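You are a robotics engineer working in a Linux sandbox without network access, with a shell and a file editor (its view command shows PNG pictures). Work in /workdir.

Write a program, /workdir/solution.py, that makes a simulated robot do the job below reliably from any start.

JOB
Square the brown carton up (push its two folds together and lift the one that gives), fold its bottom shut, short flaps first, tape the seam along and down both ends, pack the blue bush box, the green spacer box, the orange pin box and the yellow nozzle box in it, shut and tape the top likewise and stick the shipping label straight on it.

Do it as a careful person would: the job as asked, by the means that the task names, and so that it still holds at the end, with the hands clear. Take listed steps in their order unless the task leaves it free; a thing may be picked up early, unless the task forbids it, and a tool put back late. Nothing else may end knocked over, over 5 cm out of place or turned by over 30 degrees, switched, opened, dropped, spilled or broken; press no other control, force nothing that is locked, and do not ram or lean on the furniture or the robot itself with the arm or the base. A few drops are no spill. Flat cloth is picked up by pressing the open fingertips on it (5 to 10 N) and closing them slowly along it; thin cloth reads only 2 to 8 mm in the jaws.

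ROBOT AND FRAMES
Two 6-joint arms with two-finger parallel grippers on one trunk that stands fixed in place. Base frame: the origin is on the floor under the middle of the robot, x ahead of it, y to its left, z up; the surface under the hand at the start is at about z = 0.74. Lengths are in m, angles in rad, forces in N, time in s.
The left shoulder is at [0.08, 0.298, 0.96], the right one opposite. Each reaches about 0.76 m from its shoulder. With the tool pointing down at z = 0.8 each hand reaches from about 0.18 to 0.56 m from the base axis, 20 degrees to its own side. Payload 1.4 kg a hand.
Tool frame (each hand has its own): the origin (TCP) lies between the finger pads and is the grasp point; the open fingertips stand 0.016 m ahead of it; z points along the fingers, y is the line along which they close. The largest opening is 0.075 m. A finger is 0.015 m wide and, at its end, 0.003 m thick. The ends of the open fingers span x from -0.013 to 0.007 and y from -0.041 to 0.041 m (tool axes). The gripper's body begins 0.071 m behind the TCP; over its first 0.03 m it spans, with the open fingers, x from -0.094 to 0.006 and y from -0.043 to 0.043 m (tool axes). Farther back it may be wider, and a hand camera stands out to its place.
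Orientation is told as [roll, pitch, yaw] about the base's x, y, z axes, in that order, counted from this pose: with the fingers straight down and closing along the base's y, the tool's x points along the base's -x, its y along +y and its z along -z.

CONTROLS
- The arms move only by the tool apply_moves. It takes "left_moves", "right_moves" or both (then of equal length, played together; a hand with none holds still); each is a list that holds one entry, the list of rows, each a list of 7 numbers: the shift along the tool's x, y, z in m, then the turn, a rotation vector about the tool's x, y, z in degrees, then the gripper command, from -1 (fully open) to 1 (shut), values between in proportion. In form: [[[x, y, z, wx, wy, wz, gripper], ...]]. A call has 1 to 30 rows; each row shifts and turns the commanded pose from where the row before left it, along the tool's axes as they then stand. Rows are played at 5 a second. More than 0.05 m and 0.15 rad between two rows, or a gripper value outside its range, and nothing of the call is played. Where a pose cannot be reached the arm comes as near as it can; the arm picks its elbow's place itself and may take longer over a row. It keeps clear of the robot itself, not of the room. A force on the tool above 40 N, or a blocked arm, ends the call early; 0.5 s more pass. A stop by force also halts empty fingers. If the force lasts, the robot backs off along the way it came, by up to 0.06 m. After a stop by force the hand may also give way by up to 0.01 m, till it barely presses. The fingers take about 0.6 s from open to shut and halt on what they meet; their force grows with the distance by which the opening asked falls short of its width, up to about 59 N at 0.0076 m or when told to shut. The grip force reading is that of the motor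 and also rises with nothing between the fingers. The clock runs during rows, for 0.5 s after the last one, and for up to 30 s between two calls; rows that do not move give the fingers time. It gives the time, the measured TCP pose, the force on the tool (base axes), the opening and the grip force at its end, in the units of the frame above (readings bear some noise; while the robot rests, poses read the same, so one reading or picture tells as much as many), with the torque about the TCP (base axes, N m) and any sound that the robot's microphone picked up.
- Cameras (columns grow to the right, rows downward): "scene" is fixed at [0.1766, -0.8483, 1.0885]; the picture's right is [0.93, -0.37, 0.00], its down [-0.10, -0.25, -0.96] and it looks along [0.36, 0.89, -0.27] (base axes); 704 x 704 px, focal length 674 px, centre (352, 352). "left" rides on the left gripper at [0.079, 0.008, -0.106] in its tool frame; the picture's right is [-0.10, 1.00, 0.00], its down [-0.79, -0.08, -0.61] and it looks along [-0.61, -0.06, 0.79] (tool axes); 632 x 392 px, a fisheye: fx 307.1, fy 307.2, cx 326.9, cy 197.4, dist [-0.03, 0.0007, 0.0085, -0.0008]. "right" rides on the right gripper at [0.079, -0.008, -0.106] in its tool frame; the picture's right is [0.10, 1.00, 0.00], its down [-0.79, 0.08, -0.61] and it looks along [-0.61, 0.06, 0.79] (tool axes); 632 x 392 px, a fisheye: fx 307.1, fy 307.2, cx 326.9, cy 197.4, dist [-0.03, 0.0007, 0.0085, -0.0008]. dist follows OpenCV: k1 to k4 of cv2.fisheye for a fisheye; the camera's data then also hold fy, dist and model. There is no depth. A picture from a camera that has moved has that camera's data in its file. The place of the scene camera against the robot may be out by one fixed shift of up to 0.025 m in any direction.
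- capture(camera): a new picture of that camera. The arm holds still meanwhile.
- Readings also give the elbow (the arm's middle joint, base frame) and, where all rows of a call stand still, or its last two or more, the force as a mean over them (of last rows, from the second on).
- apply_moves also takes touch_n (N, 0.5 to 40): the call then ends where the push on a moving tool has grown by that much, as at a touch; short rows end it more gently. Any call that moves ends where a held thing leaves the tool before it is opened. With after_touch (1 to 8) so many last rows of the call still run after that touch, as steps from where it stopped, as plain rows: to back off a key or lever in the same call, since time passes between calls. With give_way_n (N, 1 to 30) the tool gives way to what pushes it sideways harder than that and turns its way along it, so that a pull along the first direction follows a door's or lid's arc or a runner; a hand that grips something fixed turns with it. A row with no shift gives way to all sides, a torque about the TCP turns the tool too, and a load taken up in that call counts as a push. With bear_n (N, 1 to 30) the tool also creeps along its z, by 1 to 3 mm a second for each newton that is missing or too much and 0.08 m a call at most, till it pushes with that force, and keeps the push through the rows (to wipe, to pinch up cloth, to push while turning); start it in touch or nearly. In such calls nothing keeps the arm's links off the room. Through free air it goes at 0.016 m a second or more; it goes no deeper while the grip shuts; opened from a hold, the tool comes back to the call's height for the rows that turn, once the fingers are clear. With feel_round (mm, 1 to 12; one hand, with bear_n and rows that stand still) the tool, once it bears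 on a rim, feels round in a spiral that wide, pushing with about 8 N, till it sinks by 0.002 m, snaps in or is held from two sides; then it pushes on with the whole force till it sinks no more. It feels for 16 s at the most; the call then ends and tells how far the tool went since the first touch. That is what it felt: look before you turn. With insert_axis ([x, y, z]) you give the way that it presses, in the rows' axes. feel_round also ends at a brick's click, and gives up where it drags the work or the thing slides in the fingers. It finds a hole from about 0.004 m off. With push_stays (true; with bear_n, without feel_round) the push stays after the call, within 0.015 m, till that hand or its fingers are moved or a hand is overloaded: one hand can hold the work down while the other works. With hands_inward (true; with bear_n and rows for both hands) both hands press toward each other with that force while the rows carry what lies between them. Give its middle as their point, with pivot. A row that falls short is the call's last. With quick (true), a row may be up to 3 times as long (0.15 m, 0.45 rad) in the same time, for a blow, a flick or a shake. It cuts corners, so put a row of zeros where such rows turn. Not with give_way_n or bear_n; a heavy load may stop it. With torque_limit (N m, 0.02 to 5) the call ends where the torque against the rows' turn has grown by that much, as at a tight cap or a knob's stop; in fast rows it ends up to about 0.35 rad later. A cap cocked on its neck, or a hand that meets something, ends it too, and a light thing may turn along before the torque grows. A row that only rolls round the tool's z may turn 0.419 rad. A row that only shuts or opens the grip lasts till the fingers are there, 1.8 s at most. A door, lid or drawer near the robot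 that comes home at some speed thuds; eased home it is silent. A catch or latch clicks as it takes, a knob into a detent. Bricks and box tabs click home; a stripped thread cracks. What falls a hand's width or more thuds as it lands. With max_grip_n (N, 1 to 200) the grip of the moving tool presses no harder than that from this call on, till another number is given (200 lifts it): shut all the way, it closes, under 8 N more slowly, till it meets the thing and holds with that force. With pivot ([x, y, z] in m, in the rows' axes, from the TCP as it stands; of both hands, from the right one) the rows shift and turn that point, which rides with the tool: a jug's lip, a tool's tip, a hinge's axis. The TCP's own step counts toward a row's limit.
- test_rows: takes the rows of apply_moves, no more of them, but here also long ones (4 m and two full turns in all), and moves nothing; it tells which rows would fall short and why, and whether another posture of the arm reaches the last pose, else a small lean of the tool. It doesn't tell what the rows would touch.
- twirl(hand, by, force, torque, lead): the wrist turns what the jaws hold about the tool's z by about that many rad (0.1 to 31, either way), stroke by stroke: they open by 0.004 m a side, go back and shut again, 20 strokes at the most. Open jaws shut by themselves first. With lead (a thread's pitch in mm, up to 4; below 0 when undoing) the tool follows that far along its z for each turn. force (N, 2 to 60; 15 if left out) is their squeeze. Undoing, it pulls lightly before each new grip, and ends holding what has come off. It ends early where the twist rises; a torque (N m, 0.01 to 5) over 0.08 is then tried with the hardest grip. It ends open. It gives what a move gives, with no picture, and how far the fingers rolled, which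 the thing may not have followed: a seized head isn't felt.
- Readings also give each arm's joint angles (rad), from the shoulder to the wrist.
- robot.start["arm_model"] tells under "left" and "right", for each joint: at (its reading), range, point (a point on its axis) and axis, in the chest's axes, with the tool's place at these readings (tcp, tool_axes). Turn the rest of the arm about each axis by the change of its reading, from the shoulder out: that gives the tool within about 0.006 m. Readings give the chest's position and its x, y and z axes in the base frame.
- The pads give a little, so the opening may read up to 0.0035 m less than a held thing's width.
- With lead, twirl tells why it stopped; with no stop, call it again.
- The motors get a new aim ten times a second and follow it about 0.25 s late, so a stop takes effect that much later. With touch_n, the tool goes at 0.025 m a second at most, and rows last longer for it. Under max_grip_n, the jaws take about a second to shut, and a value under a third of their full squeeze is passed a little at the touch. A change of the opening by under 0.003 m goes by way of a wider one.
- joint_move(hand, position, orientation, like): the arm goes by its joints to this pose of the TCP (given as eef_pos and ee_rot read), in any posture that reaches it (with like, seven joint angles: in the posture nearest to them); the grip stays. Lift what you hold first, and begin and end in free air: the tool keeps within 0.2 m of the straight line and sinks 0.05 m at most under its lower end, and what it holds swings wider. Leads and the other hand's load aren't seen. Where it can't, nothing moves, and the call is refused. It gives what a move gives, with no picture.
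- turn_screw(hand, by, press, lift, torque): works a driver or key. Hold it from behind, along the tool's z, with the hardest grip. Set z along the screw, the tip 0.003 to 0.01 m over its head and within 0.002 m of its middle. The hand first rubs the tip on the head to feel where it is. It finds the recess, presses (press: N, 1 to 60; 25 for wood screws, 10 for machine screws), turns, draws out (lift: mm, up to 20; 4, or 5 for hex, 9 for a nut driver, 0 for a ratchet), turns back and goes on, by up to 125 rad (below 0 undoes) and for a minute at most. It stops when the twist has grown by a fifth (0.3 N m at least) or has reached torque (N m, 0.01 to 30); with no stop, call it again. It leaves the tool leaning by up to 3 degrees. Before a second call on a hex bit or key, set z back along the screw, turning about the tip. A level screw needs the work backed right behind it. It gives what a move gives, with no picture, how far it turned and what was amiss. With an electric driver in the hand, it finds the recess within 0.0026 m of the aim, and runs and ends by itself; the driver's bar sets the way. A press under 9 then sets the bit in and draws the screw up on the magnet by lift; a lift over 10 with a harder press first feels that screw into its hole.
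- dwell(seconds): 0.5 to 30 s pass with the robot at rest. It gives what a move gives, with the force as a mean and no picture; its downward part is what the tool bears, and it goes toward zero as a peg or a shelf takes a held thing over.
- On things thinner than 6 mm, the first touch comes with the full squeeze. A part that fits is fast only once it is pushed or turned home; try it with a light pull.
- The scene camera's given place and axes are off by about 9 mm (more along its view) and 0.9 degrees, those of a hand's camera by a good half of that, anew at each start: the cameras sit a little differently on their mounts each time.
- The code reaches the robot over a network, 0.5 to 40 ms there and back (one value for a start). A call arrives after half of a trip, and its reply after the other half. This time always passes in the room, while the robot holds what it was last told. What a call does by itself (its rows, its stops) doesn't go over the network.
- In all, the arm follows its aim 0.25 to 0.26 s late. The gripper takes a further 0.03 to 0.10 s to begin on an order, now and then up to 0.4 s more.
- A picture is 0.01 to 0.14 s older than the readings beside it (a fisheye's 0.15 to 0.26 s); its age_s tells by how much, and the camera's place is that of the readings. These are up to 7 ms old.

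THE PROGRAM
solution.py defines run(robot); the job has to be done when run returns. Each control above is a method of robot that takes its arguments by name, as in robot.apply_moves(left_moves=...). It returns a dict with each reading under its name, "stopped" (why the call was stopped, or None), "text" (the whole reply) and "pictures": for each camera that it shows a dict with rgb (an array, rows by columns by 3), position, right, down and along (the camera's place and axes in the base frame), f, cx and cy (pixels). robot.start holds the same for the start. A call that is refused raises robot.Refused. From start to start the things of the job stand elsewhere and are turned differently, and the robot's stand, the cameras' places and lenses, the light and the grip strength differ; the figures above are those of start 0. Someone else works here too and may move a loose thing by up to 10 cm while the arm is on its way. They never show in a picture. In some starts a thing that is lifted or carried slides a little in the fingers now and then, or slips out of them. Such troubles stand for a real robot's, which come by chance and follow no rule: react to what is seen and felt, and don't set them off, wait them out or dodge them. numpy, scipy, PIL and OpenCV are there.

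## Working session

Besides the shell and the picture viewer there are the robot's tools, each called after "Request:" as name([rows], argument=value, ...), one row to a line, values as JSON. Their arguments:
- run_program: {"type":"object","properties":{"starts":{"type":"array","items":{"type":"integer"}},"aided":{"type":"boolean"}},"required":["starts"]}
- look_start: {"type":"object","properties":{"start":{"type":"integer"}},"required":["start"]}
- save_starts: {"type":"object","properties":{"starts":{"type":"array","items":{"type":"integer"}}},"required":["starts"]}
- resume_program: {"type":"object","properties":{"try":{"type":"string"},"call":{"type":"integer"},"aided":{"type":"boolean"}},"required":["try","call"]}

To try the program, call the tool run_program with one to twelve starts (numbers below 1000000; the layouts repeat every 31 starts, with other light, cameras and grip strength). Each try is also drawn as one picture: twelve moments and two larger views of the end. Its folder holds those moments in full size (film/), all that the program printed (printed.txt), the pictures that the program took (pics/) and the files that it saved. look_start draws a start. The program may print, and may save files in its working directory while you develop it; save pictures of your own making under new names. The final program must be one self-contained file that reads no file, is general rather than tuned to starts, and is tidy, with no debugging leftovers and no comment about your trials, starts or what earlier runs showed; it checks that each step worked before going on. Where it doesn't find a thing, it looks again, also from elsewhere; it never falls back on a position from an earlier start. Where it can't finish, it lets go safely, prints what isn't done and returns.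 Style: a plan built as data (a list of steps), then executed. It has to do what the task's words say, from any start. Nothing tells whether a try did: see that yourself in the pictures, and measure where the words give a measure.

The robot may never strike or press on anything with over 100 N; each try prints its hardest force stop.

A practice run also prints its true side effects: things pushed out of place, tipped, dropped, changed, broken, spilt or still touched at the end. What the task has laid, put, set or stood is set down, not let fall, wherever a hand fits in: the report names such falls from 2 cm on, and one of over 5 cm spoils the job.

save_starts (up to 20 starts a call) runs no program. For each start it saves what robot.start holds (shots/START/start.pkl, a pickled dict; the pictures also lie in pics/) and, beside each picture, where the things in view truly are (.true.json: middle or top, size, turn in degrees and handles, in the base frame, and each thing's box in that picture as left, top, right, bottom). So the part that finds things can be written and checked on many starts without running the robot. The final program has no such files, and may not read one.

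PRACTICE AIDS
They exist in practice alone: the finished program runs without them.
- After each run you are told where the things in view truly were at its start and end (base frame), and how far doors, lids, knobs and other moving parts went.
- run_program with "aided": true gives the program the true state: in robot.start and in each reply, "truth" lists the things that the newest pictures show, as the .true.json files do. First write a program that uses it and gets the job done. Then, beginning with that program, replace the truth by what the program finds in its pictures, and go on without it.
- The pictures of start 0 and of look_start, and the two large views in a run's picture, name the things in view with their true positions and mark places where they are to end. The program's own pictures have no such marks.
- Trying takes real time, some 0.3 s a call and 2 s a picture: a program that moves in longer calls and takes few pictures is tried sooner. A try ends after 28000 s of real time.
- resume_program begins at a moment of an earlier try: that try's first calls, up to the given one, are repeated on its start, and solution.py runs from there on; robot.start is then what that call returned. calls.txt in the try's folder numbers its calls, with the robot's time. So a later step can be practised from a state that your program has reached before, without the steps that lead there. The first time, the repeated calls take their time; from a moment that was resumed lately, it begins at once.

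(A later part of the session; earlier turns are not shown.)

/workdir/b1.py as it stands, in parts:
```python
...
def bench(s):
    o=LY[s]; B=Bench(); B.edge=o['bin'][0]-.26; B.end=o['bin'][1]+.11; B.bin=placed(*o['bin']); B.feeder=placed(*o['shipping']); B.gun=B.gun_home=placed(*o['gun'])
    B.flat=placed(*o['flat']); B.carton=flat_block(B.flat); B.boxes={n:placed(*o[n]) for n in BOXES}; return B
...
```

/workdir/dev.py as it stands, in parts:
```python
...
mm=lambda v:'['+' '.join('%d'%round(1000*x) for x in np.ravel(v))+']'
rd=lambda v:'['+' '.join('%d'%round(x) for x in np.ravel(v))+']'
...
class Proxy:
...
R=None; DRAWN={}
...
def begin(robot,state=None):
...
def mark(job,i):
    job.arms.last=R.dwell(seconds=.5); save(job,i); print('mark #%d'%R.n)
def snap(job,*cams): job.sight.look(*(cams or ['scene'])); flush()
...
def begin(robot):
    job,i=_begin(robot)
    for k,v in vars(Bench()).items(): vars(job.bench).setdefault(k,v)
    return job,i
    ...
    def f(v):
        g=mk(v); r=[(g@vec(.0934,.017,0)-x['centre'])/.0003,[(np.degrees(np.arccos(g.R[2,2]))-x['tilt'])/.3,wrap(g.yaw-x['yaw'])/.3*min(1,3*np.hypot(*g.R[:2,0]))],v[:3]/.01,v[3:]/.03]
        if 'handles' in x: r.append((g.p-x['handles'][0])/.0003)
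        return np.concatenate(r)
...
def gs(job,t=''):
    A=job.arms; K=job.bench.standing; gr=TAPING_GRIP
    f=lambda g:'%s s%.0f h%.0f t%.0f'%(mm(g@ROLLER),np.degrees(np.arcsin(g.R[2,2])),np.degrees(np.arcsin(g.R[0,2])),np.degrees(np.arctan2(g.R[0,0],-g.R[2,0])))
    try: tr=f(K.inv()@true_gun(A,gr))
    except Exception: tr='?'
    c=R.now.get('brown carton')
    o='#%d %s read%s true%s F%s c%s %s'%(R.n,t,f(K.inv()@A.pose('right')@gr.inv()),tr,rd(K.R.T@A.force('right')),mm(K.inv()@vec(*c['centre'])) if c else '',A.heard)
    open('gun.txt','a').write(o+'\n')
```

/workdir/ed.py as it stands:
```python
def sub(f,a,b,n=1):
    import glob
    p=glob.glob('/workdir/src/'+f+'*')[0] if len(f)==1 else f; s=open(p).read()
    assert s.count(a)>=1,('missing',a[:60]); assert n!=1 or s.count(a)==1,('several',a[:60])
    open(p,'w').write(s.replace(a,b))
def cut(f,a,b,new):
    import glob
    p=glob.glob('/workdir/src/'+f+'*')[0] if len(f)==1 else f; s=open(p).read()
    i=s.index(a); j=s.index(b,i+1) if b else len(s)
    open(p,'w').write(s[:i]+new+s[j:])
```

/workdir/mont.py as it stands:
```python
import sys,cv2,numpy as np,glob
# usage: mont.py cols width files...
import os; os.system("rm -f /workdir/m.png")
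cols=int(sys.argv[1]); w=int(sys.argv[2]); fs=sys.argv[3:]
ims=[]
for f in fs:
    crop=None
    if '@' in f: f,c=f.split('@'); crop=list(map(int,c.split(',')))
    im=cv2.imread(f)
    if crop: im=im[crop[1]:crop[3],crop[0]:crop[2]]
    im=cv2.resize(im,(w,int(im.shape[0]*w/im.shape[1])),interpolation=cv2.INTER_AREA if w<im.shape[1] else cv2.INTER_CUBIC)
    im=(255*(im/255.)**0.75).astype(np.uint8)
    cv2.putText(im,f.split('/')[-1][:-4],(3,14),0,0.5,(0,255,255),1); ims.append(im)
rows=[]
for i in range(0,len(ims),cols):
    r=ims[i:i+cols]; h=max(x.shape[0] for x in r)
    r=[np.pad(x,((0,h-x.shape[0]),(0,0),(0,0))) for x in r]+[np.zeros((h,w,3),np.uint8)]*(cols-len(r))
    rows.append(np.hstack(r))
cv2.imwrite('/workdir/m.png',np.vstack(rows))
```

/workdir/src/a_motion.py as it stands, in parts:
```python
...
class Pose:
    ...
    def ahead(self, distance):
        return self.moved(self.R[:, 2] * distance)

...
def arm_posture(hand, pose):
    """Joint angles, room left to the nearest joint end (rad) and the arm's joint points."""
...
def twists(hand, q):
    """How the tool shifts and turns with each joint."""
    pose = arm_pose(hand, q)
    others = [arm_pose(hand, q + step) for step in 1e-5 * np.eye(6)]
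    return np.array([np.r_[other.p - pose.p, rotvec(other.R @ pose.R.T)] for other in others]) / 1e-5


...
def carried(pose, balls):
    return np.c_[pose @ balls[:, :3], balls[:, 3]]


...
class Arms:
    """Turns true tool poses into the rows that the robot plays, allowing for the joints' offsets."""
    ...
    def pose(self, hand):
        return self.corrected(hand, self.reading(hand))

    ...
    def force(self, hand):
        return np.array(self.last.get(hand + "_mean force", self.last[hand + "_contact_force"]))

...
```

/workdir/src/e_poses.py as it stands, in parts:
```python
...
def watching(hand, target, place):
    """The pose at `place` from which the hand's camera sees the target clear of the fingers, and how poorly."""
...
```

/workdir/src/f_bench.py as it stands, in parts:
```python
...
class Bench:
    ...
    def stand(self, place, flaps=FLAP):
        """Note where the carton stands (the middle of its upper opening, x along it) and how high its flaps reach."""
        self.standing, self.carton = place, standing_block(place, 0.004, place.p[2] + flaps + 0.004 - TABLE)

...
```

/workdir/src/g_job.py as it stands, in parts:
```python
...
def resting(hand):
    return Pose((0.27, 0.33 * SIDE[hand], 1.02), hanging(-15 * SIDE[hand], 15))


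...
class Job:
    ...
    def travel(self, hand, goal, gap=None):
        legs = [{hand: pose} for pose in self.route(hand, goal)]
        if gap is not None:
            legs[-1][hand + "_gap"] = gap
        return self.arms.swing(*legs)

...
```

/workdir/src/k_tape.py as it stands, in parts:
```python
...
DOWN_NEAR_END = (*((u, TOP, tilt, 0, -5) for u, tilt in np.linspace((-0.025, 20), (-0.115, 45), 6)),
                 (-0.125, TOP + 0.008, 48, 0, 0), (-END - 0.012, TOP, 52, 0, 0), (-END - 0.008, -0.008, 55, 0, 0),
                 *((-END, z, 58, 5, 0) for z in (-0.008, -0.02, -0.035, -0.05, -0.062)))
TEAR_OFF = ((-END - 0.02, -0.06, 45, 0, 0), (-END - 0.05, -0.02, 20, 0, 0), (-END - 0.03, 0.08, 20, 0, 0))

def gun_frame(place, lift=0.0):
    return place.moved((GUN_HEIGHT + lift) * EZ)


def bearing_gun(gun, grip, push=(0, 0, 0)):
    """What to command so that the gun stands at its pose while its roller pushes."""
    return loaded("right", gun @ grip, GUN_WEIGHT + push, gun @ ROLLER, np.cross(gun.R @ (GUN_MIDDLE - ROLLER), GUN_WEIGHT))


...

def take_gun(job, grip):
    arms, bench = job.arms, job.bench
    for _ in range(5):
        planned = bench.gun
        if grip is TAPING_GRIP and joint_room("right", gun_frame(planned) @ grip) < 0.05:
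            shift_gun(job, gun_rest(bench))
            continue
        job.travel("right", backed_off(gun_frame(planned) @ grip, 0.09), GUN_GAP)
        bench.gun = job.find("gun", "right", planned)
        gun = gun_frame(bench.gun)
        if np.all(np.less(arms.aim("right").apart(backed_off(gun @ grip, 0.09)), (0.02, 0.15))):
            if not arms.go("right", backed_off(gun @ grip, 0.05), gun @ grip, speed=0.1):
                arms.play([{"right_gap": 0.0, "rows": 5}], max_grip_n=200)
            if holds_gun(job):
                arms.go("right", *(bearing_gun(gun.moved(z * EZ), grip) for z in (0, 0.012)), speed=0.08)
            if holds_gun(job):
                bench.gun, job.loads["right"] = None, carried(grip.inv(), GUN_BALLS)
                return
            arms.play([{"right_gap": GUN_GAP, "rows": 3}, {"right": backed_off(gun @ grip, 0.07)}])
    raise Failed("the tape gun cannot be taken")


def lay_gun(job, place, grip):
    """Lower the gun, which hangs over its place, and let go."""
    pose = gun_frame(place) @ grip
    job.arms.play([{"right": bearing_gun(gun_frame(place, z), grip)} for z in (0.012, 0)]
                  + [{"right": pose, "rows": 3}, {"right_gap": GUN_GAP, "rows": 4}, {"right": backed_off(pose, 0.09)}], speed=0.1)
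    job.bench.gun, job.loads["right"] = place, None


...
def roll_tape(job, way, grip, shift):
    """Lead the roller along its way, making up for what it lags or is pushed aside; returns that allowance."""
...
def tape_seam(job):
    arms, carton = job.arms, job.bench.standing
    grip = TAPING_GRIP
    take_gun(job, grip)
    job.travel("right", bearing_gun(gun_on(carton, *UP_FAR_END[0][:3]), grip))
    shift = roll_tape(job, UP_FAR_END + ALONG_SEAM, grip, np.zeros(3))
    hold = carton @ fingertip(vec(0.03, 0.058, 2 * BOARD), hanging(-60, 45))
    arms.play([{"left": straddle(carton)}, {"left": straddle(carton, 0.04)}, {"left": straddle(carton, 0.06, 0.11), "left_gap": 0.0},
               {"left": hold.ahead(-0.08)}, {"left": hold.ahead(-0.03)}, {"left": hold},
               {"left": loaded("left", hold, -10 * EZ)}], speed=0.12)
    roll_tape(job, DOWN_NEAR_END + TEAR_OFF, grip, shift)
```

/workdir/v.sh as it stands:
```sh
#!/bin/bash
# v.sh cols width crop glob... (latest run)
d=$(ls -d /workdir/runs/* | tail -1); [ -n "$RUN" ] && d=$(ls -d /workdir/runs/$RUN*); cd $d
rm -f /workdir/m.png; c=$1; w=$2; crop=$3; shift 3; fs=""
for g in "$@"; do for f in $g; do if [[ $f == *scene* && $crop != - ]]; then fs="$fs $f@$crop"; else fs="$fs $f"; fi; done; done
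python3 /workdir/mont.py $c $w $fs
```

Request:
resume_program(try="057_start1", call=181, aided=true)

```text
start 1: the program ran to its end; ended at 352 s after 79 calls; force stops 0; side effects: pk carton back bottom is still touched; pk gun is still touched; picture: runs/059_start1/film.png
truly, at the start (base frame, m): brown carton middle [0.4, -0.095, 0.742], turned -90.0 degrees; blue bush box middle [0.31, 0.274, 0.759], turned 6.0 degrees; brown carton inside top [0.355, -0.095, 0.828], turned -90.0 degrees; green spacer box middle [0.295, 0.195, 0.757], turned -87.0 degrees; orange pin box middle [0.35, 0.132, 0.755], turned 84.0 degrees; yellow nozzle box middle [0.468, 0.174, 0.758], turned -122.0 degrees; shipping label middle [0.57, 0.155, 0.815], turned -90.0 degrees; brown carton left bottom flap middle [0.31, -0.06, 0.749], turned to 0.0 degrees (shut 90.0, open 0.0); brown carton front bottom flap middle [0.306, -0.095, 0.742], turned to 0.0 degrees (shut 90.0, open 0.0); brown carton left wall middle [0.4, -0.06, 0.749], turned to 2.0 degrees (shut 90.0, open 0.0); brown carton back bottom flap middle [0.306, -0.265, 0.752], turned to 0.0 degrees (shut 90.0, open 0.0); brown carton back wall middle [0.4, -0.265, 0.752], turned to 178.0 degrees (shut 90.0, open 0.0); brown carton left top flap middle [0.49, -0.06, 0.749], turned to 0.0 degrees (shut 90.0, open 0.0); brown carton front top flap middle [0.494, -0.095, 0.742], turned to 0.0 degrees (shut 90.0, open 0.0); brown carton right bottom flap middle [0.31, -0.3, 0.745], turned to -0.0 degrees (shut 90.0, open 0.0); notes bin middle [0.47, 0.365, 0.802], turned -90.0 degrees
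truly, at the end (base frame, m): brown carton middle [0.38, -0.201, 0.876], turned -27.0 degrees; blue bush box middle [0.31, 0.273, 0.759], turned 12.0 degrees; brown carton inside top [0.42, -0.124, 0.921], turned -27.0 degrees; green spacer box middle [0.263, 0.431, 0.757], turned -90.0 degrees; brown carton back bottom flap middle [0.435, -0.083, 0.927], turned to 90.3 degrees (shut 90.0, open 0.0); brown carton back wall middle [0.454, -0.044, 0.876], turned to 88.2 degrees (shut 90.0, open 0.0); red tape gun middle [0.238, -0.044, 1.151], turned -25.0 degrees; brown carton right bottom flap middle [0.487, -0.16, 0.923], turned to 90.0 degrees (shut 90.0, open 0.0); brown carton front bottom flap middle [0.4, -0.163, 0.927], turned to 90.2 degrees (shut 90.0, open 0.0); brown carton right wall middle [0.526, -0.178, 0.876], turned to 91.8 degrees (shut 90.0, open 0.0); brown carton left wall middle [0.309, -0.067, 0.876], turned to 91.8 degrees (shut 90.0, open 0.0); brown carton back top flap middle [0.453, -0.048, 0.783], turned to 5.1 degrees (shut 90.0, open 0.0); brown carton right top flap middle [0.526, -0.178, 0.786], turned to -0.0 degrees (shut 90.0, open 0.0); brown carton left top flap middle [0.309, -0.068, 0.786], turned to -0.0 degrees (shut 90.0, open 0.0); brown carton front top flap middle [0.38, -0.202, 0.783], turned to -0.1 degrees (shut 90.0, open 0.0); carton leaflet middle [0.769, -0.22, 0.873], turned -90.0 degrees
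truly, parts that move: brown carton left bottom flap turns from 90 (shut) to 0 (open) degrees: 0 at the start, 0 to 98.8 on the way, 98.7 at the end; brown carton front bottom flap turns from 90 (shut) to 0 (open) degrees: 0 at the start, 0 to 90.3 on the way, 90.2 at the end; brown carton left wall turns from 90 (shut) to 0 (open) degrees: 2 at the start, 2 to 91.8 on the way, 91.8 at the end; brown carton back bottom flap turns from 90 (shut) to 0 (open) degrees: 0 at the start, 0 to 90.3 on the way, 90.3 at the end; brown carton back wall turns from 90 (shut) to 0 (open) degrees: 178 at the start, 88.2 to 178 on the way, 88.2 at the end; brown carton left top flap turns from 90 (shut) to 0 (open) degrees: 0 at the start, 0 to 0 on the way, -0 at the end; brown carton front top flap turns from 90 (shut) to 0 (open) degrees: 0 at the start, -1.6 to 4.8 on the way, -0.1 at the end; brown carton right bottom flap turns from 90 (shut) to 0 (open) degrees: -0 at the start, -0 to 90 on the way, 90 at the end
from 057_start1/state_06_181_263.1.pk 0.0008
  NOTE #206 t310 roll_tape:101>go:8 heard: rip
  NOTE #208 t312 roll_tape:101>go:8 heard: rip
  NOTE #217 t318 roll_tape:101>go:8 heard: rip
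  NOTE #218 t319 roll_tape:101>go:8 heard: rip
  NOTE #221 t320 roll_tape:101>go:8 heard: rip
  NOTE #223 t322 roll_tape:101>go:8 heard: rip
  NOTE #228 t329 run:14>tape_seam:114 heard: rip
  NOTE #232 t332 roll_tape:101>go:8 heard: rip
  NOTE #233 t333 roll_tape:101>go:8 heard: rip
  NOTE #234 t334 roll_tape:101>go:8 heard: rip
  NOTE #238 t336 roll_tape:101>go:8 heard: rip
  NOTE #247 t342 roll_tape:101>go:8 heard: rip
  NOTE #253 t346 roll_tape:101>go:8 heard: snap
[('red tape gun', {'centre': [0.238, -0.044, 1.151], 'size': [0.307, 0.125, 0.058], 'yaw': -25.0, 'tilt': 91, 'foot_top_z': [0.985, 1.317], 'handles': [[0.194, -0.023, 1.233]]})]
```

```bash
cd /workdir; cat $(ls -d runs/*|tail -1)/gun.txt; ./v.sh 4 470 200,120,680,560 'o*_scene.png' 
```

```text
#196 0 read[163 1 32] s-0 h-0 t10 true[163 1 28] s-0 h1 t10 F[3 1 -3] c[4 -86 -48] 
#197 1 read[163 -1 -57] s-0 h0 t4 true[161 1 -61] s-0 h1 t3 F[-6 -1 -6] c[4 -86 -48] 
#198 2 read[138 0 -60] s-0 h-0 t4 true[138 0 -64] s-0 h-1 t3 F[5 1 -2] c[4 -86 -48] 
#201 3 read[134 0 -60] s-0 h0 t3 true[137 0 -63] s-0 h1 t3 F[1 -2 -6] c[4 -86 -48] 
#202 4 read[134 0 -60] s-0 h0 t3 true[137 0 -63] s-0 h1 t3 F[4 -1 -6] c[4 -86 -48] 
#203 5 read[133 0 -47] s-0 h0 t3 true[136 -1 -51] s-0 h1 t3 F[10 2 -3] c[2 -86 -47] 
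#206 6 read[132 0 -31] s-0 h0 t3 true[136 0 -35] s-0 h1 t3 F[4 0 -6] c[2 -86 -47] heard: rip
#207 7 read[131 -1 -15] s-0 h0 t3 true[133 -1 -17] s-0 h0 t3 F[1 -2 -7] c[1 -87 -46] 
#208 8 read[130 -1 -3] s-0 h0 t3 true[134 -1 -6] s-0 h1 t3 F[1 -2 -6] c[-1 -86 -45] heard: rip
#211 9 read[147 1 8] s-0 h-0 t4 true[146 4 5] s-1 h0 t4 F[-3 -1 -6] c[3 -87 -48] 
#212 10 read[133 -1 34] s-0 h-0 t10 true[131 -1 30] s-0 h1 t10 F[3 1 -1] c[3 -87 -48] 
#213 11 read[115 1 33] s-1 h-0 t15 true[114 1 30] s-0 h1 t15 F[5 2 -1] c[3 -87 -48] 
#216 12 read[115 1 20] s-1 h-0 t15 true[113 1 17] s-0 h1 t15 F[5 2 -1] c[3 -87 -48] 
#217 13 read[112 -2 18] s-0 h-0 t15 true[111 0 17] s-0 h-0 t14 F[3 2 1] c[3 -87 -48] heard: rip
#218 14 read[98 -3 18] s0 h-0 t15 true[99 -2 17] s0 h0 t15 F[2 0 2] c[3 -87 -48] heard: rip
#221 15 read[76 0 18] s0 h-0 t15 true[76 1 17] s-0 h-1 t15 F[2 0 1] c[3 -87 -48] heard: rip
#222 16 read[56 0 18] s0 h-0 t15 true[55 2 17] s-0 h-1 t15 F[1 1 1] c[3 -87 -48] 
#223 17 read[34 -1 18] s0 h-0 t15 true[34 0 17] s0 h-0 t15 F[2 1 0] c[3 -87 -48] heard: rip
#226 18 read[15 -1 18] s0 h-0 t15 true[16 1 17] s0 h-1 t15 F[3 1 1] c[3 -87 -48] 
#227 19 read[-6 0 18] s0 h-0 t15 true[-8 1 17] s0 h-0 t14 F[2 1 1] c[3 -87 -48] 
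#229 20 read[-26 0 18] s0 h-0 t19 true[-26 -1 17] s1 h1 t20 F[3 1 0] c[3 -89 -48] 
#232 21 read[-42 3 17] s-0 h-0 t25 true[-43 3 17] s-0 h-0 t25 F[1 1 3] c[2 -88 -48] heard: rip
#233 22 read[-63 0 17] s0 h-0 t30 true[-64 1 17] s0 h-0 t30 F[0 1 3] c[3 -88 -48] heard: rip
#234 23 read[-79 -2 17] s0 h-0 t35 true[-82 -1 17] s1 h1 t35 F[0 2 2] c[3 -88 -48] heard: rip
#237 24 read[-98 0 16] s0 h-0 t39 true[-97 0 17] s1 h1 t41 F[0 -1 1] c[3 -88 -48] 
#238 25 read[-116 1 16] s0 h-0 t44 true[-116 2 17] s0 h-0 t45 F[1 -1 0] c[3 -88 -48] heard: rip
#239 26 read[-125 4 30] s-1 h0 t47 true[-127 4 30] s0 h1 t48 F[1 -1 -6] c[3 -88 -48] 
#242 27 read[-149 2 19] s-1 h0 t51 true[-151 6 21] s-1 h1 t52 F[1 0 -2] c[3 -88 -48] 
#243 28 read[-143 -1 -8] s-1 h-0 t54 true[-144 0 -7] s-0 h1 t55 F[0 0 -6] c[3 -88 -48] 
#244 29 read[-128 -9 -3] s0 h-1 t60 true[-131 -6 -2] s1 h0 t61 F[-3 0 -3] c[4 -88 -48] 
#247 30 read[-122 -1 -5] s-0 h-1 t62 true[-127 3 -5] s-0 h-0 t63 F[-5 -3 2] c[10 -81 -48] heard: rip
#248 31 read[-112 3 -9] s-0 h-1 t66 true[-116 8 -7] s-0 h0 t68 F[-7 -2 7] c[21 -76 -48] 
#249 32 read[-112 -13 -60] s1 h-3 t63 true[-115 -10 -60] s2 h-2 t64 F[-1 0 -2] c[24 -77 -48] 
#252 33 read[-113 -4 -67] s1 h-3 t63 true[-116 -2 -68] s2 h-2 t64 F[0 -2 -3] c[24 -77 -48] 
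#253 34 read[-173 21 -72] s-1 h-0 t45 true[-175 22 -73] s-1 h0 t46 F[-2 1 -4] c[23 -78 -48] heard: snap
#254 35 read[-190 5 -20] s-1 h-0 t20 true[-192 4 -22] s-0 h1 t20 F[1 -2 -6] c[23 -78 -48] 
#257 36 read[-170 2 79] s-1 h-0 t20 true[-172 1 78] s-1 h-1 t20 F[0 -2 -7] c[23 -78 -48] 
```

View /workdir/m.png

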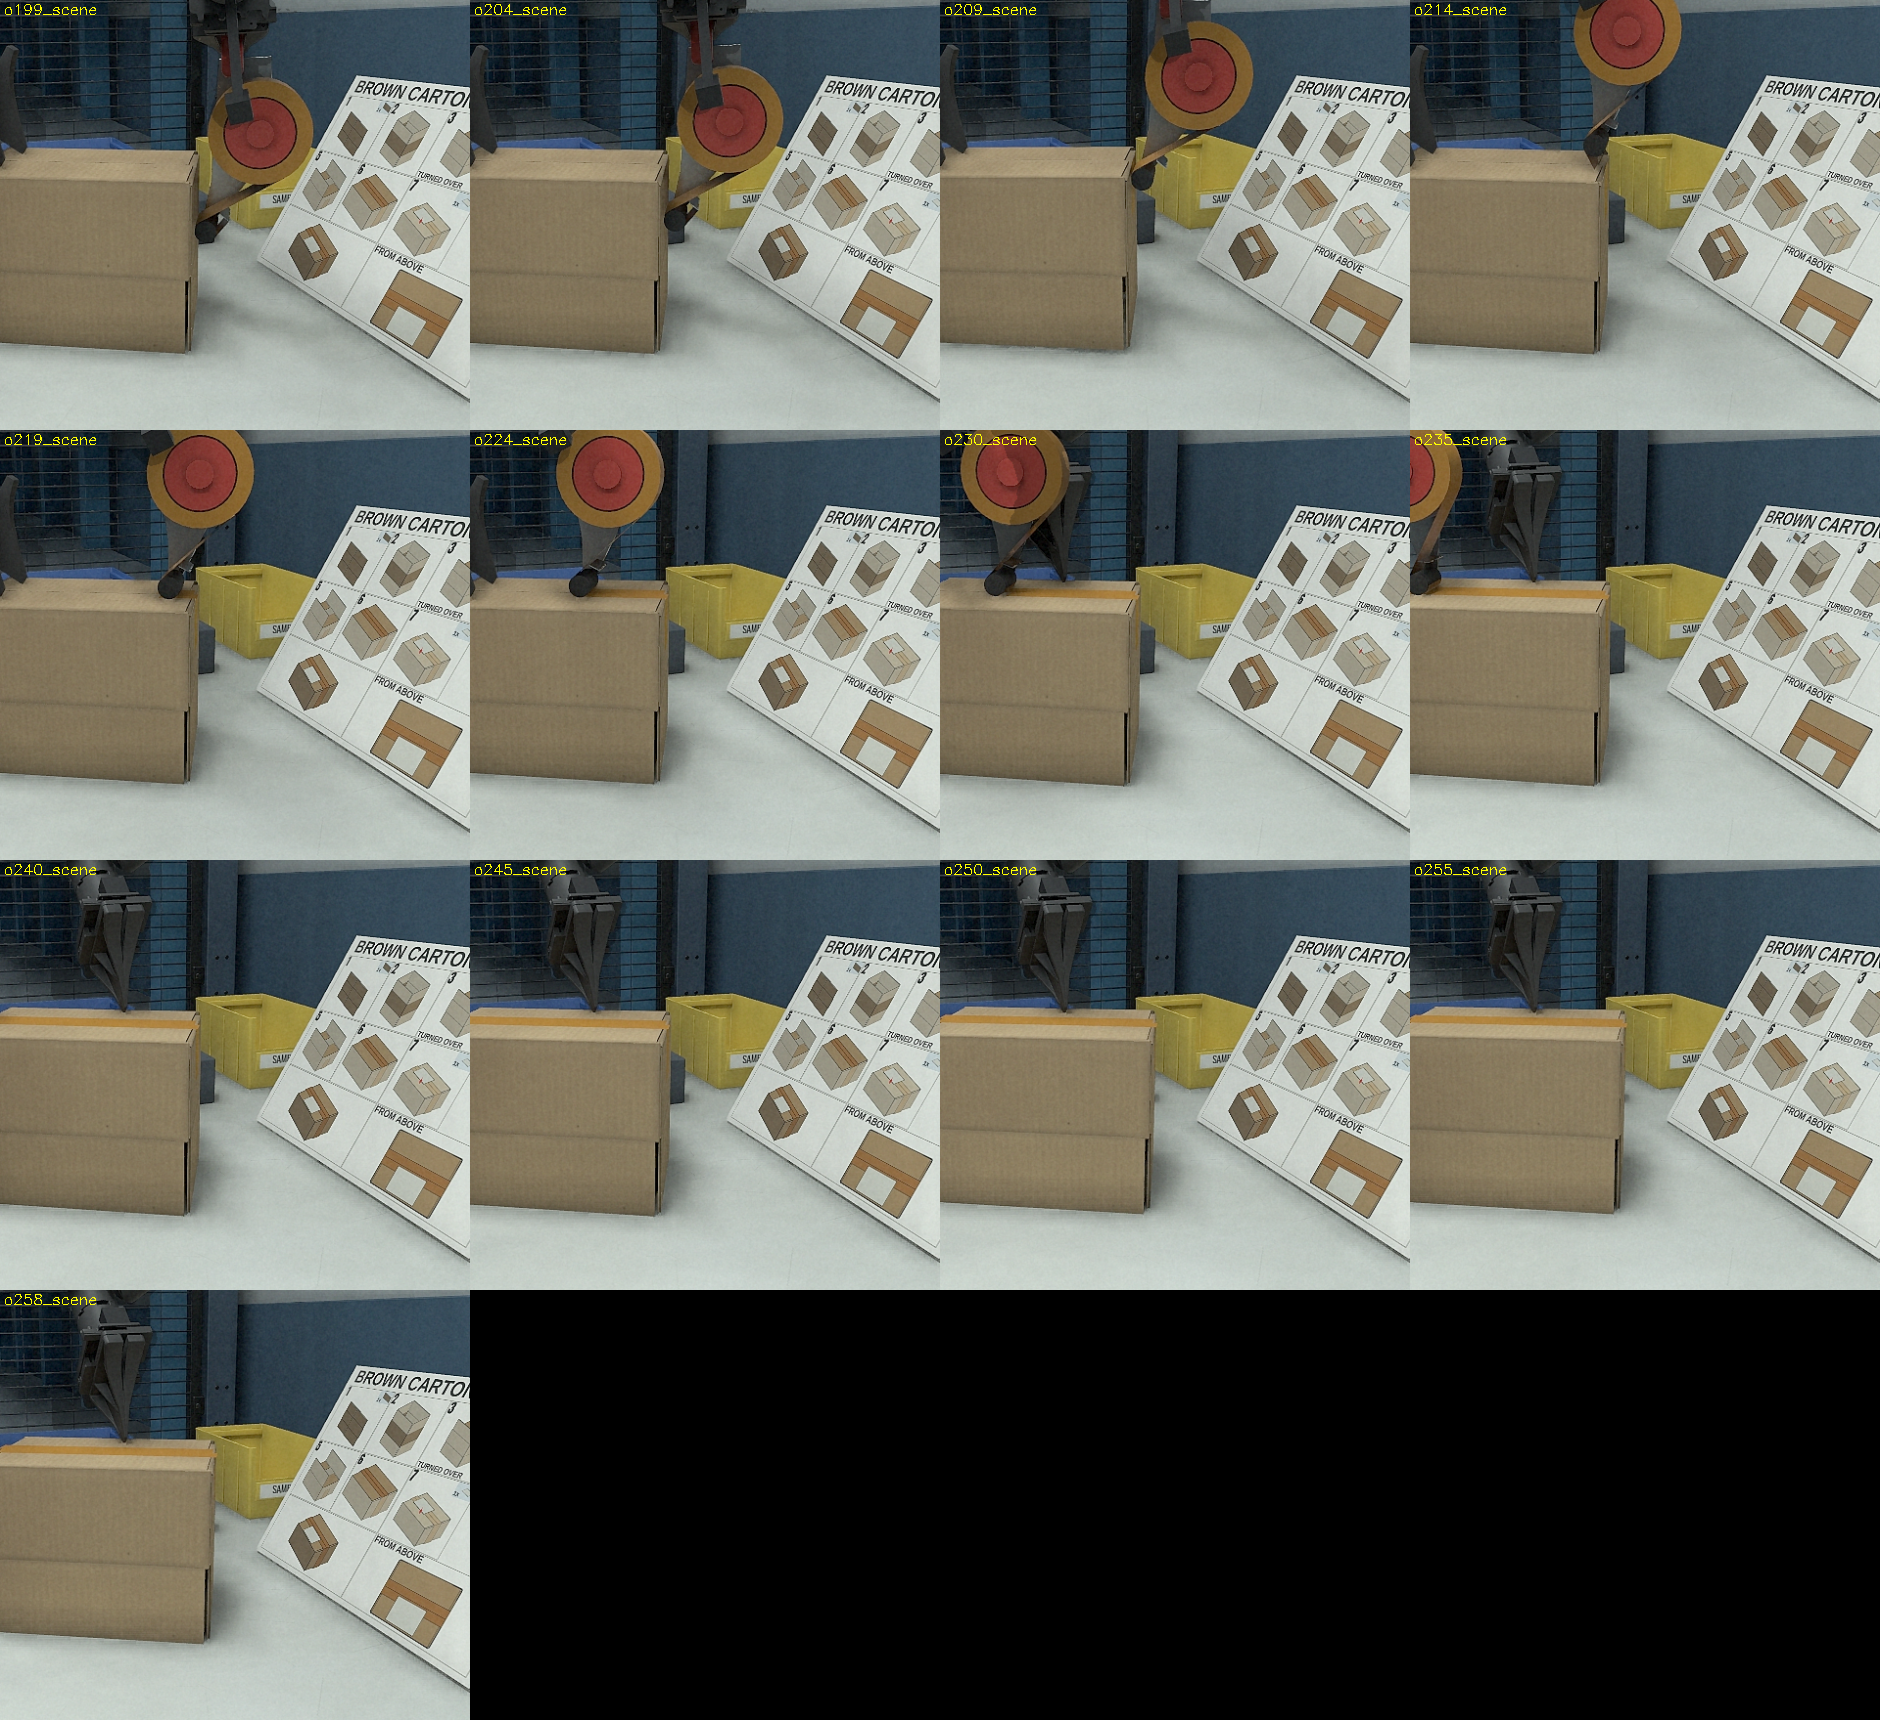

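```bash
cd /workdir; ./v.sh 3 600 60,170,300,390 o240_scene.png o245_scene.png o250_scene.png o255_scene.png o258_scene.png 'o246_left.png' o200_left.png o220_left.png o260_right.png
```

```text
(no output)
```

View /workdir/m.png

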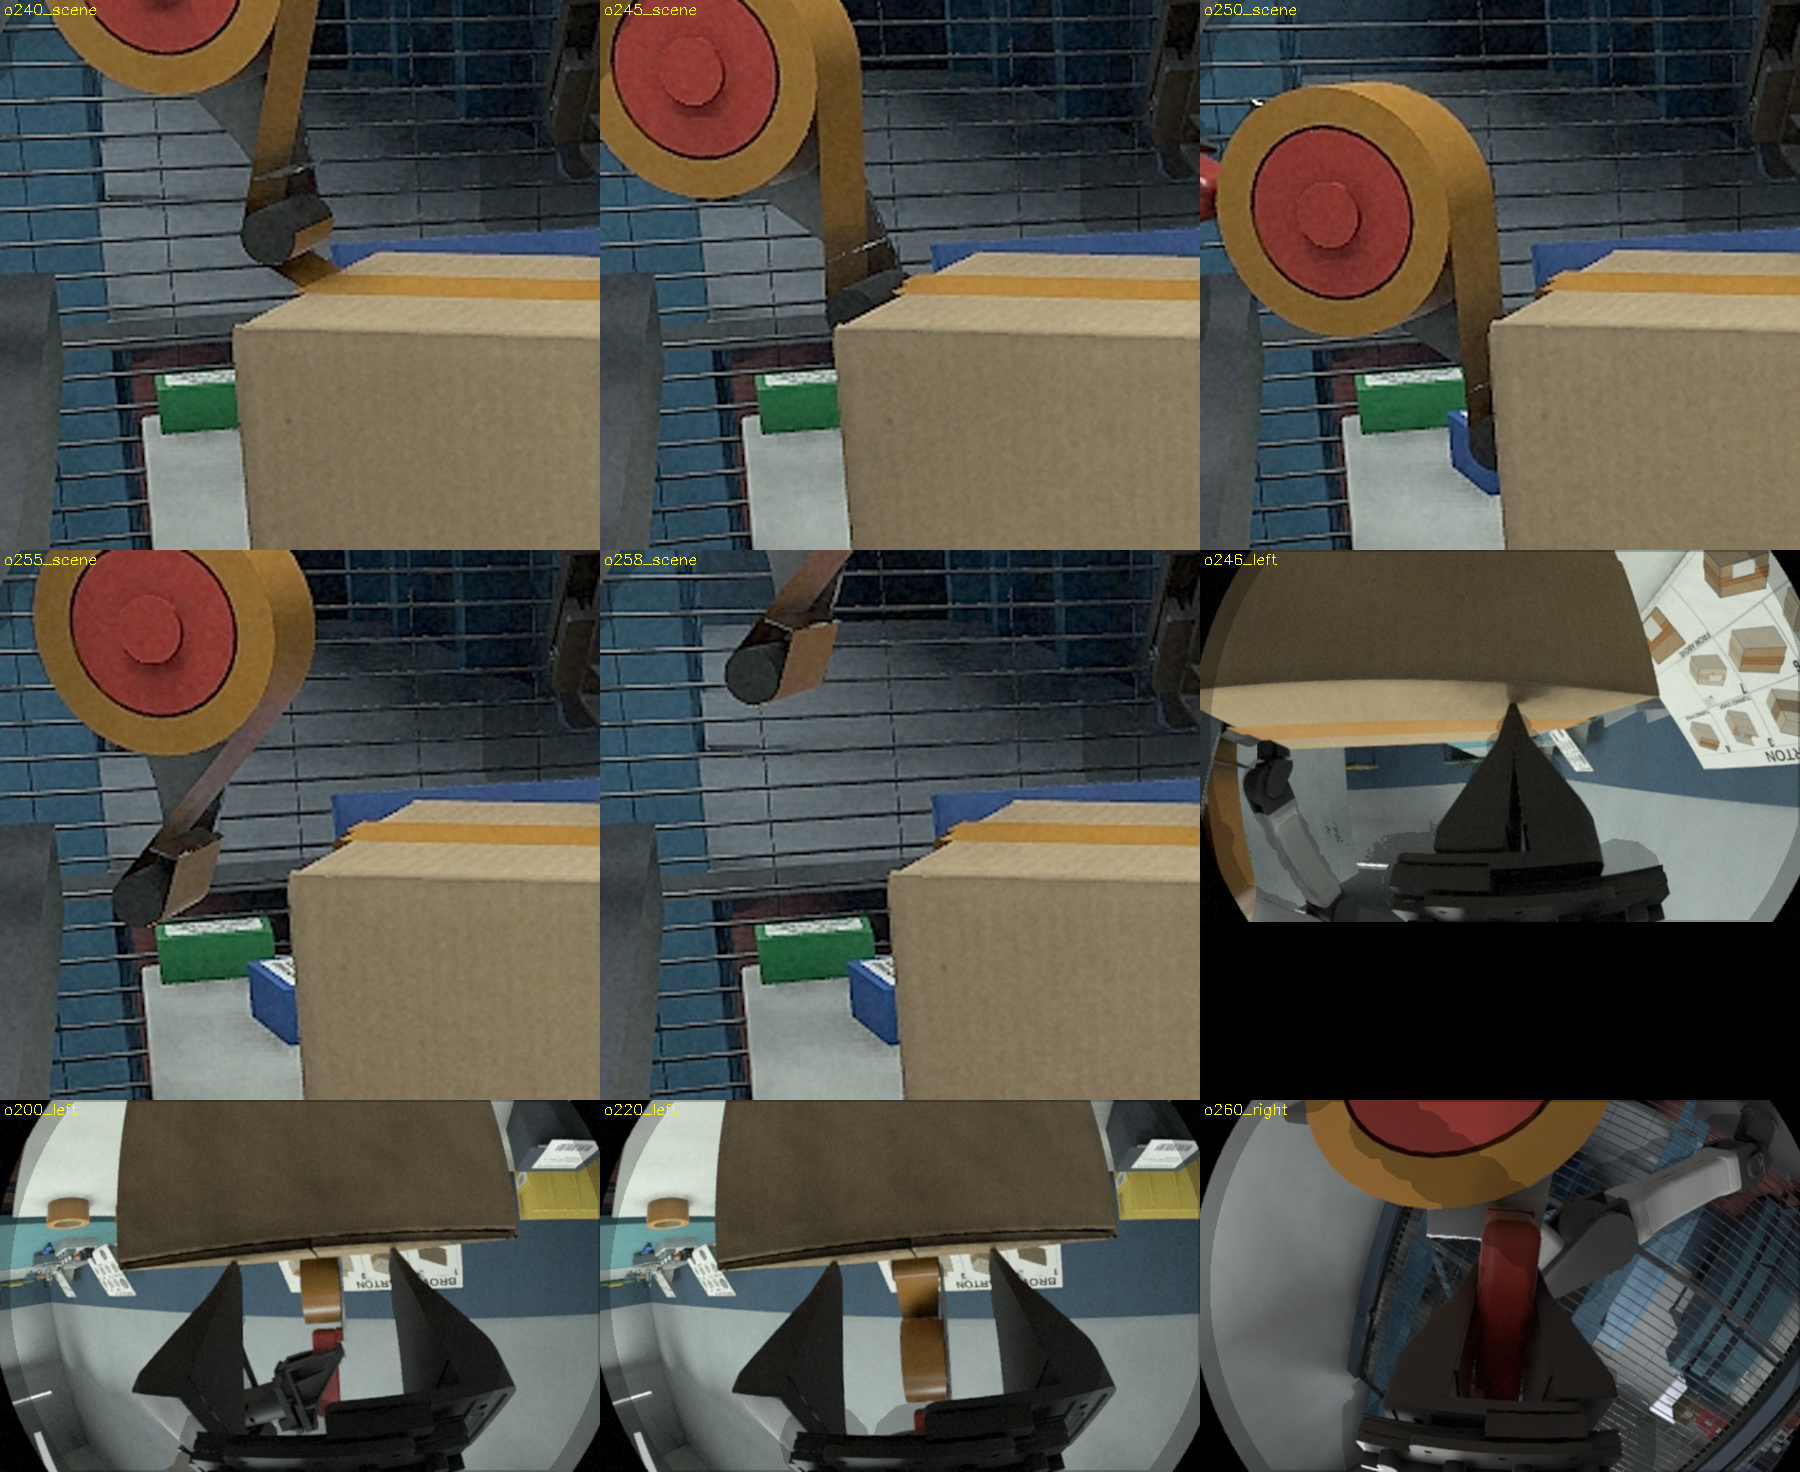

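```bash
cd /workdir; cat > /tmp/e.py <<'E'
from ed import *
cut('k','                 (-0.125, TOP + 0.008','TEAR_OFF','''                 (-0.125, TOP + 0.008, 48, 0, 0), (-END - 0.012, TOP, 52, 0, 0), (-END - 0.012, -0.012, 55, 0, 0),
                 *(dab for z in (-0.016, -0.03, -0.044, -0.058, -0.07) for dab in
                   ((-END - 0.006, z, 55, 0, 0), (-END, z, 55, 6, 0), (-END - 0.006, z, 55, 0, 0))))
''')
sub('k','''    roll_tape(job, DOWN_NEAR_END + TEAR_OFF, grip, shift)
''','''    roll_tape(job, DOWN_NEAR_END + TEAR_OFF, grip, shift)
    arms.go("left", hold, hold.ahead(-0.08), speed=0.12)
    job.travel("left", resting("left"))
    job.travel("right", bearing_gun(gun_frame(place, 0.05), grip))
    lay_gun(job, place, grip)
''')
sub('k','    take_gun(job, grip)\n    job.travel','    place = take_gun(job, grip)\n    job.travel')
sub('k','''                bench.gun, job.loads["right"] = None, carried(grip.inv(), GUN_BALLS)
                return''','''                place, bench.gun, job.loads["right"] = bench.gun, None, carried(grip.inv(), GUN_BALLS)
                return place''')
sub('/workdir/dev.py',"    open('gun.txt'","""    q=arm_posture('right',A.pose('right'))[0]; J=twists('right',q); P=A.pose('right'); g=P@gr.inv()
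    tau=STIFFNESS*(arm_posture('right',A.aim('right'))[0]-q)-J@np.r_[GUN_WEIGHT,np.cross(g@GUN_MIDDLE-P.p,GUN_WEIGHT)]
    M=J[:,:3]+np.cross(J[:,3:],g@ROLLER-P.p); w=vec(1,1,1,8,8,8)[:,None]; o+=' E'+rd(K.R.T@np.linalg.lstsq(M*w,tau*w[:,0],rcond=None)[0])
    open('gun.txt'""")
sub('/workdir/dev.py',"o='#%d %s read%s true%s F%s c%s %s'%(R.n,t,f(K.inv()@A.pose('right')@gr.inv()),tr,rd(K.R.T@A.force('right')),","o='%s r%s true%s c%s %s'%(t,mm(K.inv()@A.pose('right')@gr.inv()@ROLLER),tr,")
E
PYTHONPATH=. python3 /tmp/e.py
cat > solution.py <<'E'
import sys; sys.path.insert(0,'/workdir')
import dev
from dev import *
def run(robot):
    job,i=begin(robot); job.bench.stand(job.bench.standing,.015)
    _go=Arms.go; n=[0]
    def go(self,hand,*a,**k):
        r=_go(self,hand,*a,**k)
        if 'roll_tape' in [f.name for f in traceback.extract_stack()]:
            gs(job,str(n[0])); n[0]+=1
        return r
    Arms.go=go
    try: tape_seam(job)
    except Failed as e: print(e)
    mark(job,7)
    C=job.bench.standing
    job.travel('right',watching('right',C@vec(.12,0,-.03),C@vec(.25,-.13,0))[0],OPENING)
    job.travel('left',watching('left',C@vec(-.12,0,-.03),C@vec(-.2,.03,.06))[0],OPENING)
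    snap(job,'scene','left','right')
E
```

```text
(no output)
```

Request:
resume_program(try="057_start1", call=181, aided=true)

```text
start 1: the program ran to its end; ended at 398 s after 74 calls; force stops 0; side effects: none; picture: runs/060_start1/film.png
truly, at the start (base frame, m): brown carton middle [0.4, -0.095, 0.742], turned -90.0 degrees; blue bush box middle [0.31, 0.274, 0.759], turned 6.0 degrees; brown carton inside top [0.355, -0.095, 0.828], turned -90.0 degrees; green spacer box middle [0.295, 0.195, 0.757], turned -87.0 degrees; orange pin box middle [0.35, 0.132, 0.755], turned 84.0 degrees; yellow nozzle box middle [0.468, 0.174, 0.758], turned -122.0 degrees; shipping label middle [0.57, 0.155, 0.815], turned -90.0 degrees; brown carton left bottom flap middle [0.31, -0.06, 0.749], turned to 0.0 degrees (shut 90.0, open 0.0); brown carton front bottom flap middle [0.306, -0.095, 0.742], turned to 0.0 degrees (shut 90.0, open 0.0); brown carton left wall middle [0.4, -0.06, 0.749], turned to 2.0 degrees (shut 90.0, open 0.0); brown carton back bottom flap middle [0.306, -0.265, 0.752], turned to 0.0 degrees (shut 90.0, open 0.0); brown carton back wall middle [0.4, -0.265, 0.752], turned to 178.0 degrees (shut 90.0, open 0.0); brown carton left top flap middle [0.49, -0.06, 0.749], turned to 0.0 degrees (shut 90.0, open 0.0); brown carton front top flap middle [0.494, -0.095, 0.742], turned to 0.0 degrees (shut 90.0, open 0.0); brown carton right bottom flap middle [0.31, -0.3, 0.745], turned to -0.0 degrees (shut 90.0, open 0.0); notes bin middle [0.47, 0.365, 0.802], turned -90.0 degrees
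truly, at the end (base frame, m): brown carton middle [0.372, -0.205, 0.876], turned -26.0 degrees; blue bush box middle [0.31, 0.273, 0.759], turned 12.0 degrees; brown carton inside top [0.41, -0.127, 0.921], turned -26.0 degrees; green spacer box middle [0.263, 0.431, 0.757], turned -90.0 degrees; orange pin box middle [0.35, 0.132, 0.755], turned 84.0 degrees; yellow nozzle box middle [0.468, 0.174, 0.758], turned -122.0 degrees; shipping label middle [0.57, 0.155, 0.815], turned -90.0 degrees; brown carton left wall middle [0.298, -0.073, 0.876], turned to 91.8 degrees (shut 90.0, open 0.0); brown carton left bottom flap middle [0.337, -0.09, 0.917], turned to 98.6 degrees (shut 90.0, open 0.0); brown carton right wall middle [0.517, -0.179, 0.876], turned to 91.8 degrees (shut 90.0, open 0.0); brown carton right bottom flap middle [0.477, -0.162, 0.923], turned to 90.0 degrees (shut 90.0, open 0.0); brown carton left top flap middle [0.298, -0.073, 0.787], turned to -0.0 degrees (shut 90.0, open 0.0); brown carton back bottom flap middle [0.424, -0.086, 0.927], turned to 90.3 degrees (shut 90.0, open 0.0); brown carton right top flap middle [0.517, -0.179, 0.787], turned to -0.0 degrees (shut 90.0, open 0.0); red tape gun middle [0.412, -0.48, 0.769], turned 30.0 degrees; brown carton front bottom flap middle [0.391, -0.166, 0.927], turned to 90.1 degrees (shut 90.0, open 0.0)
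truly, parts that move: brown carton left bottom flap turns from 90 (shut) to 0 (open) degrees: 0 at the start, 0 to 98.8 on the way, 98.6 at the end; brown carton front bottom flap turns from 90 (shut) to 0 (open) degrees: 0 at the start, 0 to 90.3 on the way, 90.1 at the end; brown carton left wall turns from 90 (shut) to 0 (open) degrees: 2 at the start, 2 to 91.8 on the way, 91.8 at the end; brown carton back bottom flap turns from 90 (shut) to 0 (open) degrees: 0 at the start, 0 to 90.3 on the way, 90.3 at the end; brown carton back wall turns from 90 (shut) to 0 (open) degrees: 178 at the start, 88.2 to 178 on the way, 88.2 at the end; brown carton left top flap turns from 90 (shut) to 0 (open) degrees: 0 at the start, 0 to 0 on the way, -0 at the end; brown carton front top flap turns from 90 (shut) to 0 (open) degrees: 0 at the start, -0.1 to 4.8 on the way, -0.1 at the end; brown carton right bottom flap turns from 90 (shut) to 0 (open) degrees: -0 at the start, -0 to 90 on the way, 90 at the end
from 057_start1/state_06_181_263.1.pk 0.0008
  NOTE #202 t309 roll_tape:102>go:8 heard: rip
  NOTE #204 t311 roll_tape:102>go:8 heard: rip
  NOTE #208 t316 roll_tape:102>go:8 heard: rip
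  NOTE #210 t318 roll_tape:102>go:8 heard: rip
  NOTE #212 t320 roll_tape:102>go:8 heard: rip
  NOTE #216 t328 run:13>tape_seam:115 heard: snap, rip
  NOTE #218 t331 roll_tape:102>go:8 heard: rip
  NOTE #219 t332 roll_tape:102>go:8 heard: rip
  NOTE #220 t333 roll_tape:102>go:8 heard: rip
  NOTE #221 t334 roll_tape:102>go:8 heard: rip
  NOTE #227 t340 roll_tape:102>go:8 heard: rip
  NOTE #230 t344 roll_tape:102>go:8 heard: rip
  NOTE #233 t347 roll_tape:102>go:8 heard: rip
  NOTE #243 t362 roll_tape:102>go:8 heard: snap
mark #249
```

```bash
cd /workdir; cat $(ls -d runs/*|tail -1)/gun.txt | sed 's/ s-*0 h-*[01]//'; ./v.sh 2 800 100,170,500,480 'o2[4-9]*.png' 
```

```text
0 r[165 0 34] true[163 0 30] t10 c[4 -86 -48]  E[1 2 -4]
1 r[161 0 -59] true[160 2 -63] t3 c[4 -86 -48]  E[0 2 -4]
2 r[138 0 -60] true[138 0 -64] s-0 h-2 t3 c[4 -86 -48]  E[0 2 -4]
3 r[133 0 -61] true[138 -2 -64] t3 c[4 -86 -48]  E[-5 2 -3]
4 r[133 0 -60] true[138 -2 -64] t3 c[3 -87 -48]  E[-5 2 -3]
5 r[133 -1 -48] true[136 -2 -52] t3 c[2 -86 -47]  E[-5 0 0]
6 r[132 -1 -31] true[136 -3 -35] t3 c[2 -86 -47] heard: rip E[-5 1 -1]
7 r[131 0 -14] true[135 -1 -18] t3 c[1 -87 -46]  E[-4 2 -2]
8 r[129 -1 -4] true[134 -2 -7] t3 c[-1 -86 -45] heard: rip E[-4 2 -2]
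9 r[144 1 7] true[144 2 3] t3 c[3 -87 -48]  E[0 2 -3]
10 r[136 1 35] true[136 0 30] t10 c[3 -87 -48]  E[1 1 -3]
11 r[116 1 33] true[114 0 29] t15 c[3 -87 -48]  E[0 1 -2]
12 r[116 1 21] true[116 0 17] t15 c[3 -87 -48] heard: rip E[1 1 -3]
13 r[114 -3 19] true[114 -3 17] t15 c[3 -87 -48]  E[0 1 -6]
14 r[97 -2 19] true[97 -2 17] t15 c[3 -87 -48] heard: rip E[0 1 -6]
15 r[75 0 19] true[75 0 17] t15 c[3 -87 -48]  E[0 1 -6]
16 r[56 1 18] true[58 1 17] t15 c[3 -87 -48] heard: rip E[0 0 -5]
17 r[34 0 18] true[36 0 17] t15 c[3 -87 -48]  E[0 1 -5]
18 r[15 -1 18] true[16 -3 17] s1 h1 t15 c[3 -87 -48]  E[0 1 -6]
19 r[-6 0 18] true[-7 -1 17] s1 h0 t15 c[3 -87 -48]  E[0 2 -6]
20 r[-25 1 18] true[-23 -1 18] s1 h0 t20 c[4 -88 -48]  E[0 0 -5]
21 r[-44 3 17] true[-43 2 17] t25 c[4 -88 -48] heard: rip E[-1 -3 -2]
22 r[-62 -1 18] true[-62 -3 17] s1 h0 t30 c[4 -88 -48] heard: rip E[0 0 -5]
23 r[-80 -2 17] true[-79 -4 17] s1 h0 t36 c[4 -88 -48] heard: rip E[2 2 -7]
24 r[-97 0 17] true[-97 -1 17] s1 h1 t41 c[3 -88 -48] heard: rip E[2 2 -7]
25 r[-116 0 16] true[-116 -1 17] s1 h0 t45 c[3 -88 -48]  E[2 2 -6]
26 r[-126 5 30] true[-127 4 30] t49 c[3 -88 -48]  E[3 2 -3]
27 r[-148 2 20] true[-149 2 20] t52 c[3 -88 -48]  E[2 1 -2]
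28 r[-147 0 -13] true[-148 1 -12] s-1 h1 t55 c[3 -88 -48]  E[2 1 -2]
29 r[-141 -1 -15] true[-144 0 -16] t56 c[3 -88 -48]  E[3 3 -3]
30 r[-124 -11 -11] true[-129 -8 -11] s1 h-0 t58 c[11 -88 -48] heard: rip E[7 2 -2]
31 r[-151 8 -19] true[-152 8 -20] t56 c[11 -88 -48]  E[2 2 -2]
32 r[-145 2 -31] true[-147 3 -32] t55 c[11 -88 -48]  E[4 3 -3]
33 r[-121 -10 -23] true[-126 -7 -25] s1 h-1 t58 c[14 -87 -48] heard: rip E[6 1 -2]
34 r[-153 9 -35] true[-155 9 -37] t55 c[14 -87 -48]  E[2 1 -2]
35 r[-146 2 -45] true[-149 4 -47] t55 c[14 -87 -48]  E[3 3 -3]
36 r[-120 -12 -36] true[-124 -11 -37] s1 h-2 t59 c[16 -87 -48] heard: rip E[7 3 -3]
37 r[-153 9 -50] true[-156 10 -53] t55 c[16 -87 -48]  E[1 0 -1]
38 r[-145 1 -60] true[-147 3 -61] t55 c[16 -87 -48]  E[2 2 -2]
39 r[-120 -12 -50] true[-125 -10 -51] s1 h-1 t59 c[16 -86 -48]  E[8 4 -3]
40 r[-154 9 -64] true[-156 11 -65] t55 c[16 -86 -48]  E[3 2 -2]
41 r[-147 3 -71] true[-148 5 -72] t55 c[16 -86 -48]  E[5 5 -4]
42 r[-119 -11 -62] true[-124 -9 -63] s1 h-1 t59 c[18 -85 -48]  E[6 3 -2]
43 r[-155 9 -77] true[-157 10 -78] t55 c[18 -85 -48]  E[4 3 -3]
44 r[-160 2 -62] true[-163 2 -64] t45 c[18 -85 -48]  E[7 8 -8]
45 r[-185 5 -18] true[-187 3 -20] s-1 h-1 t20 c[18 -85 -48]  E[1 2 -3]
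46 r[-166 1 82] true[-171 -1 79] t20 c[18 -85 -48] heard: snap E[2 4 -6]
```

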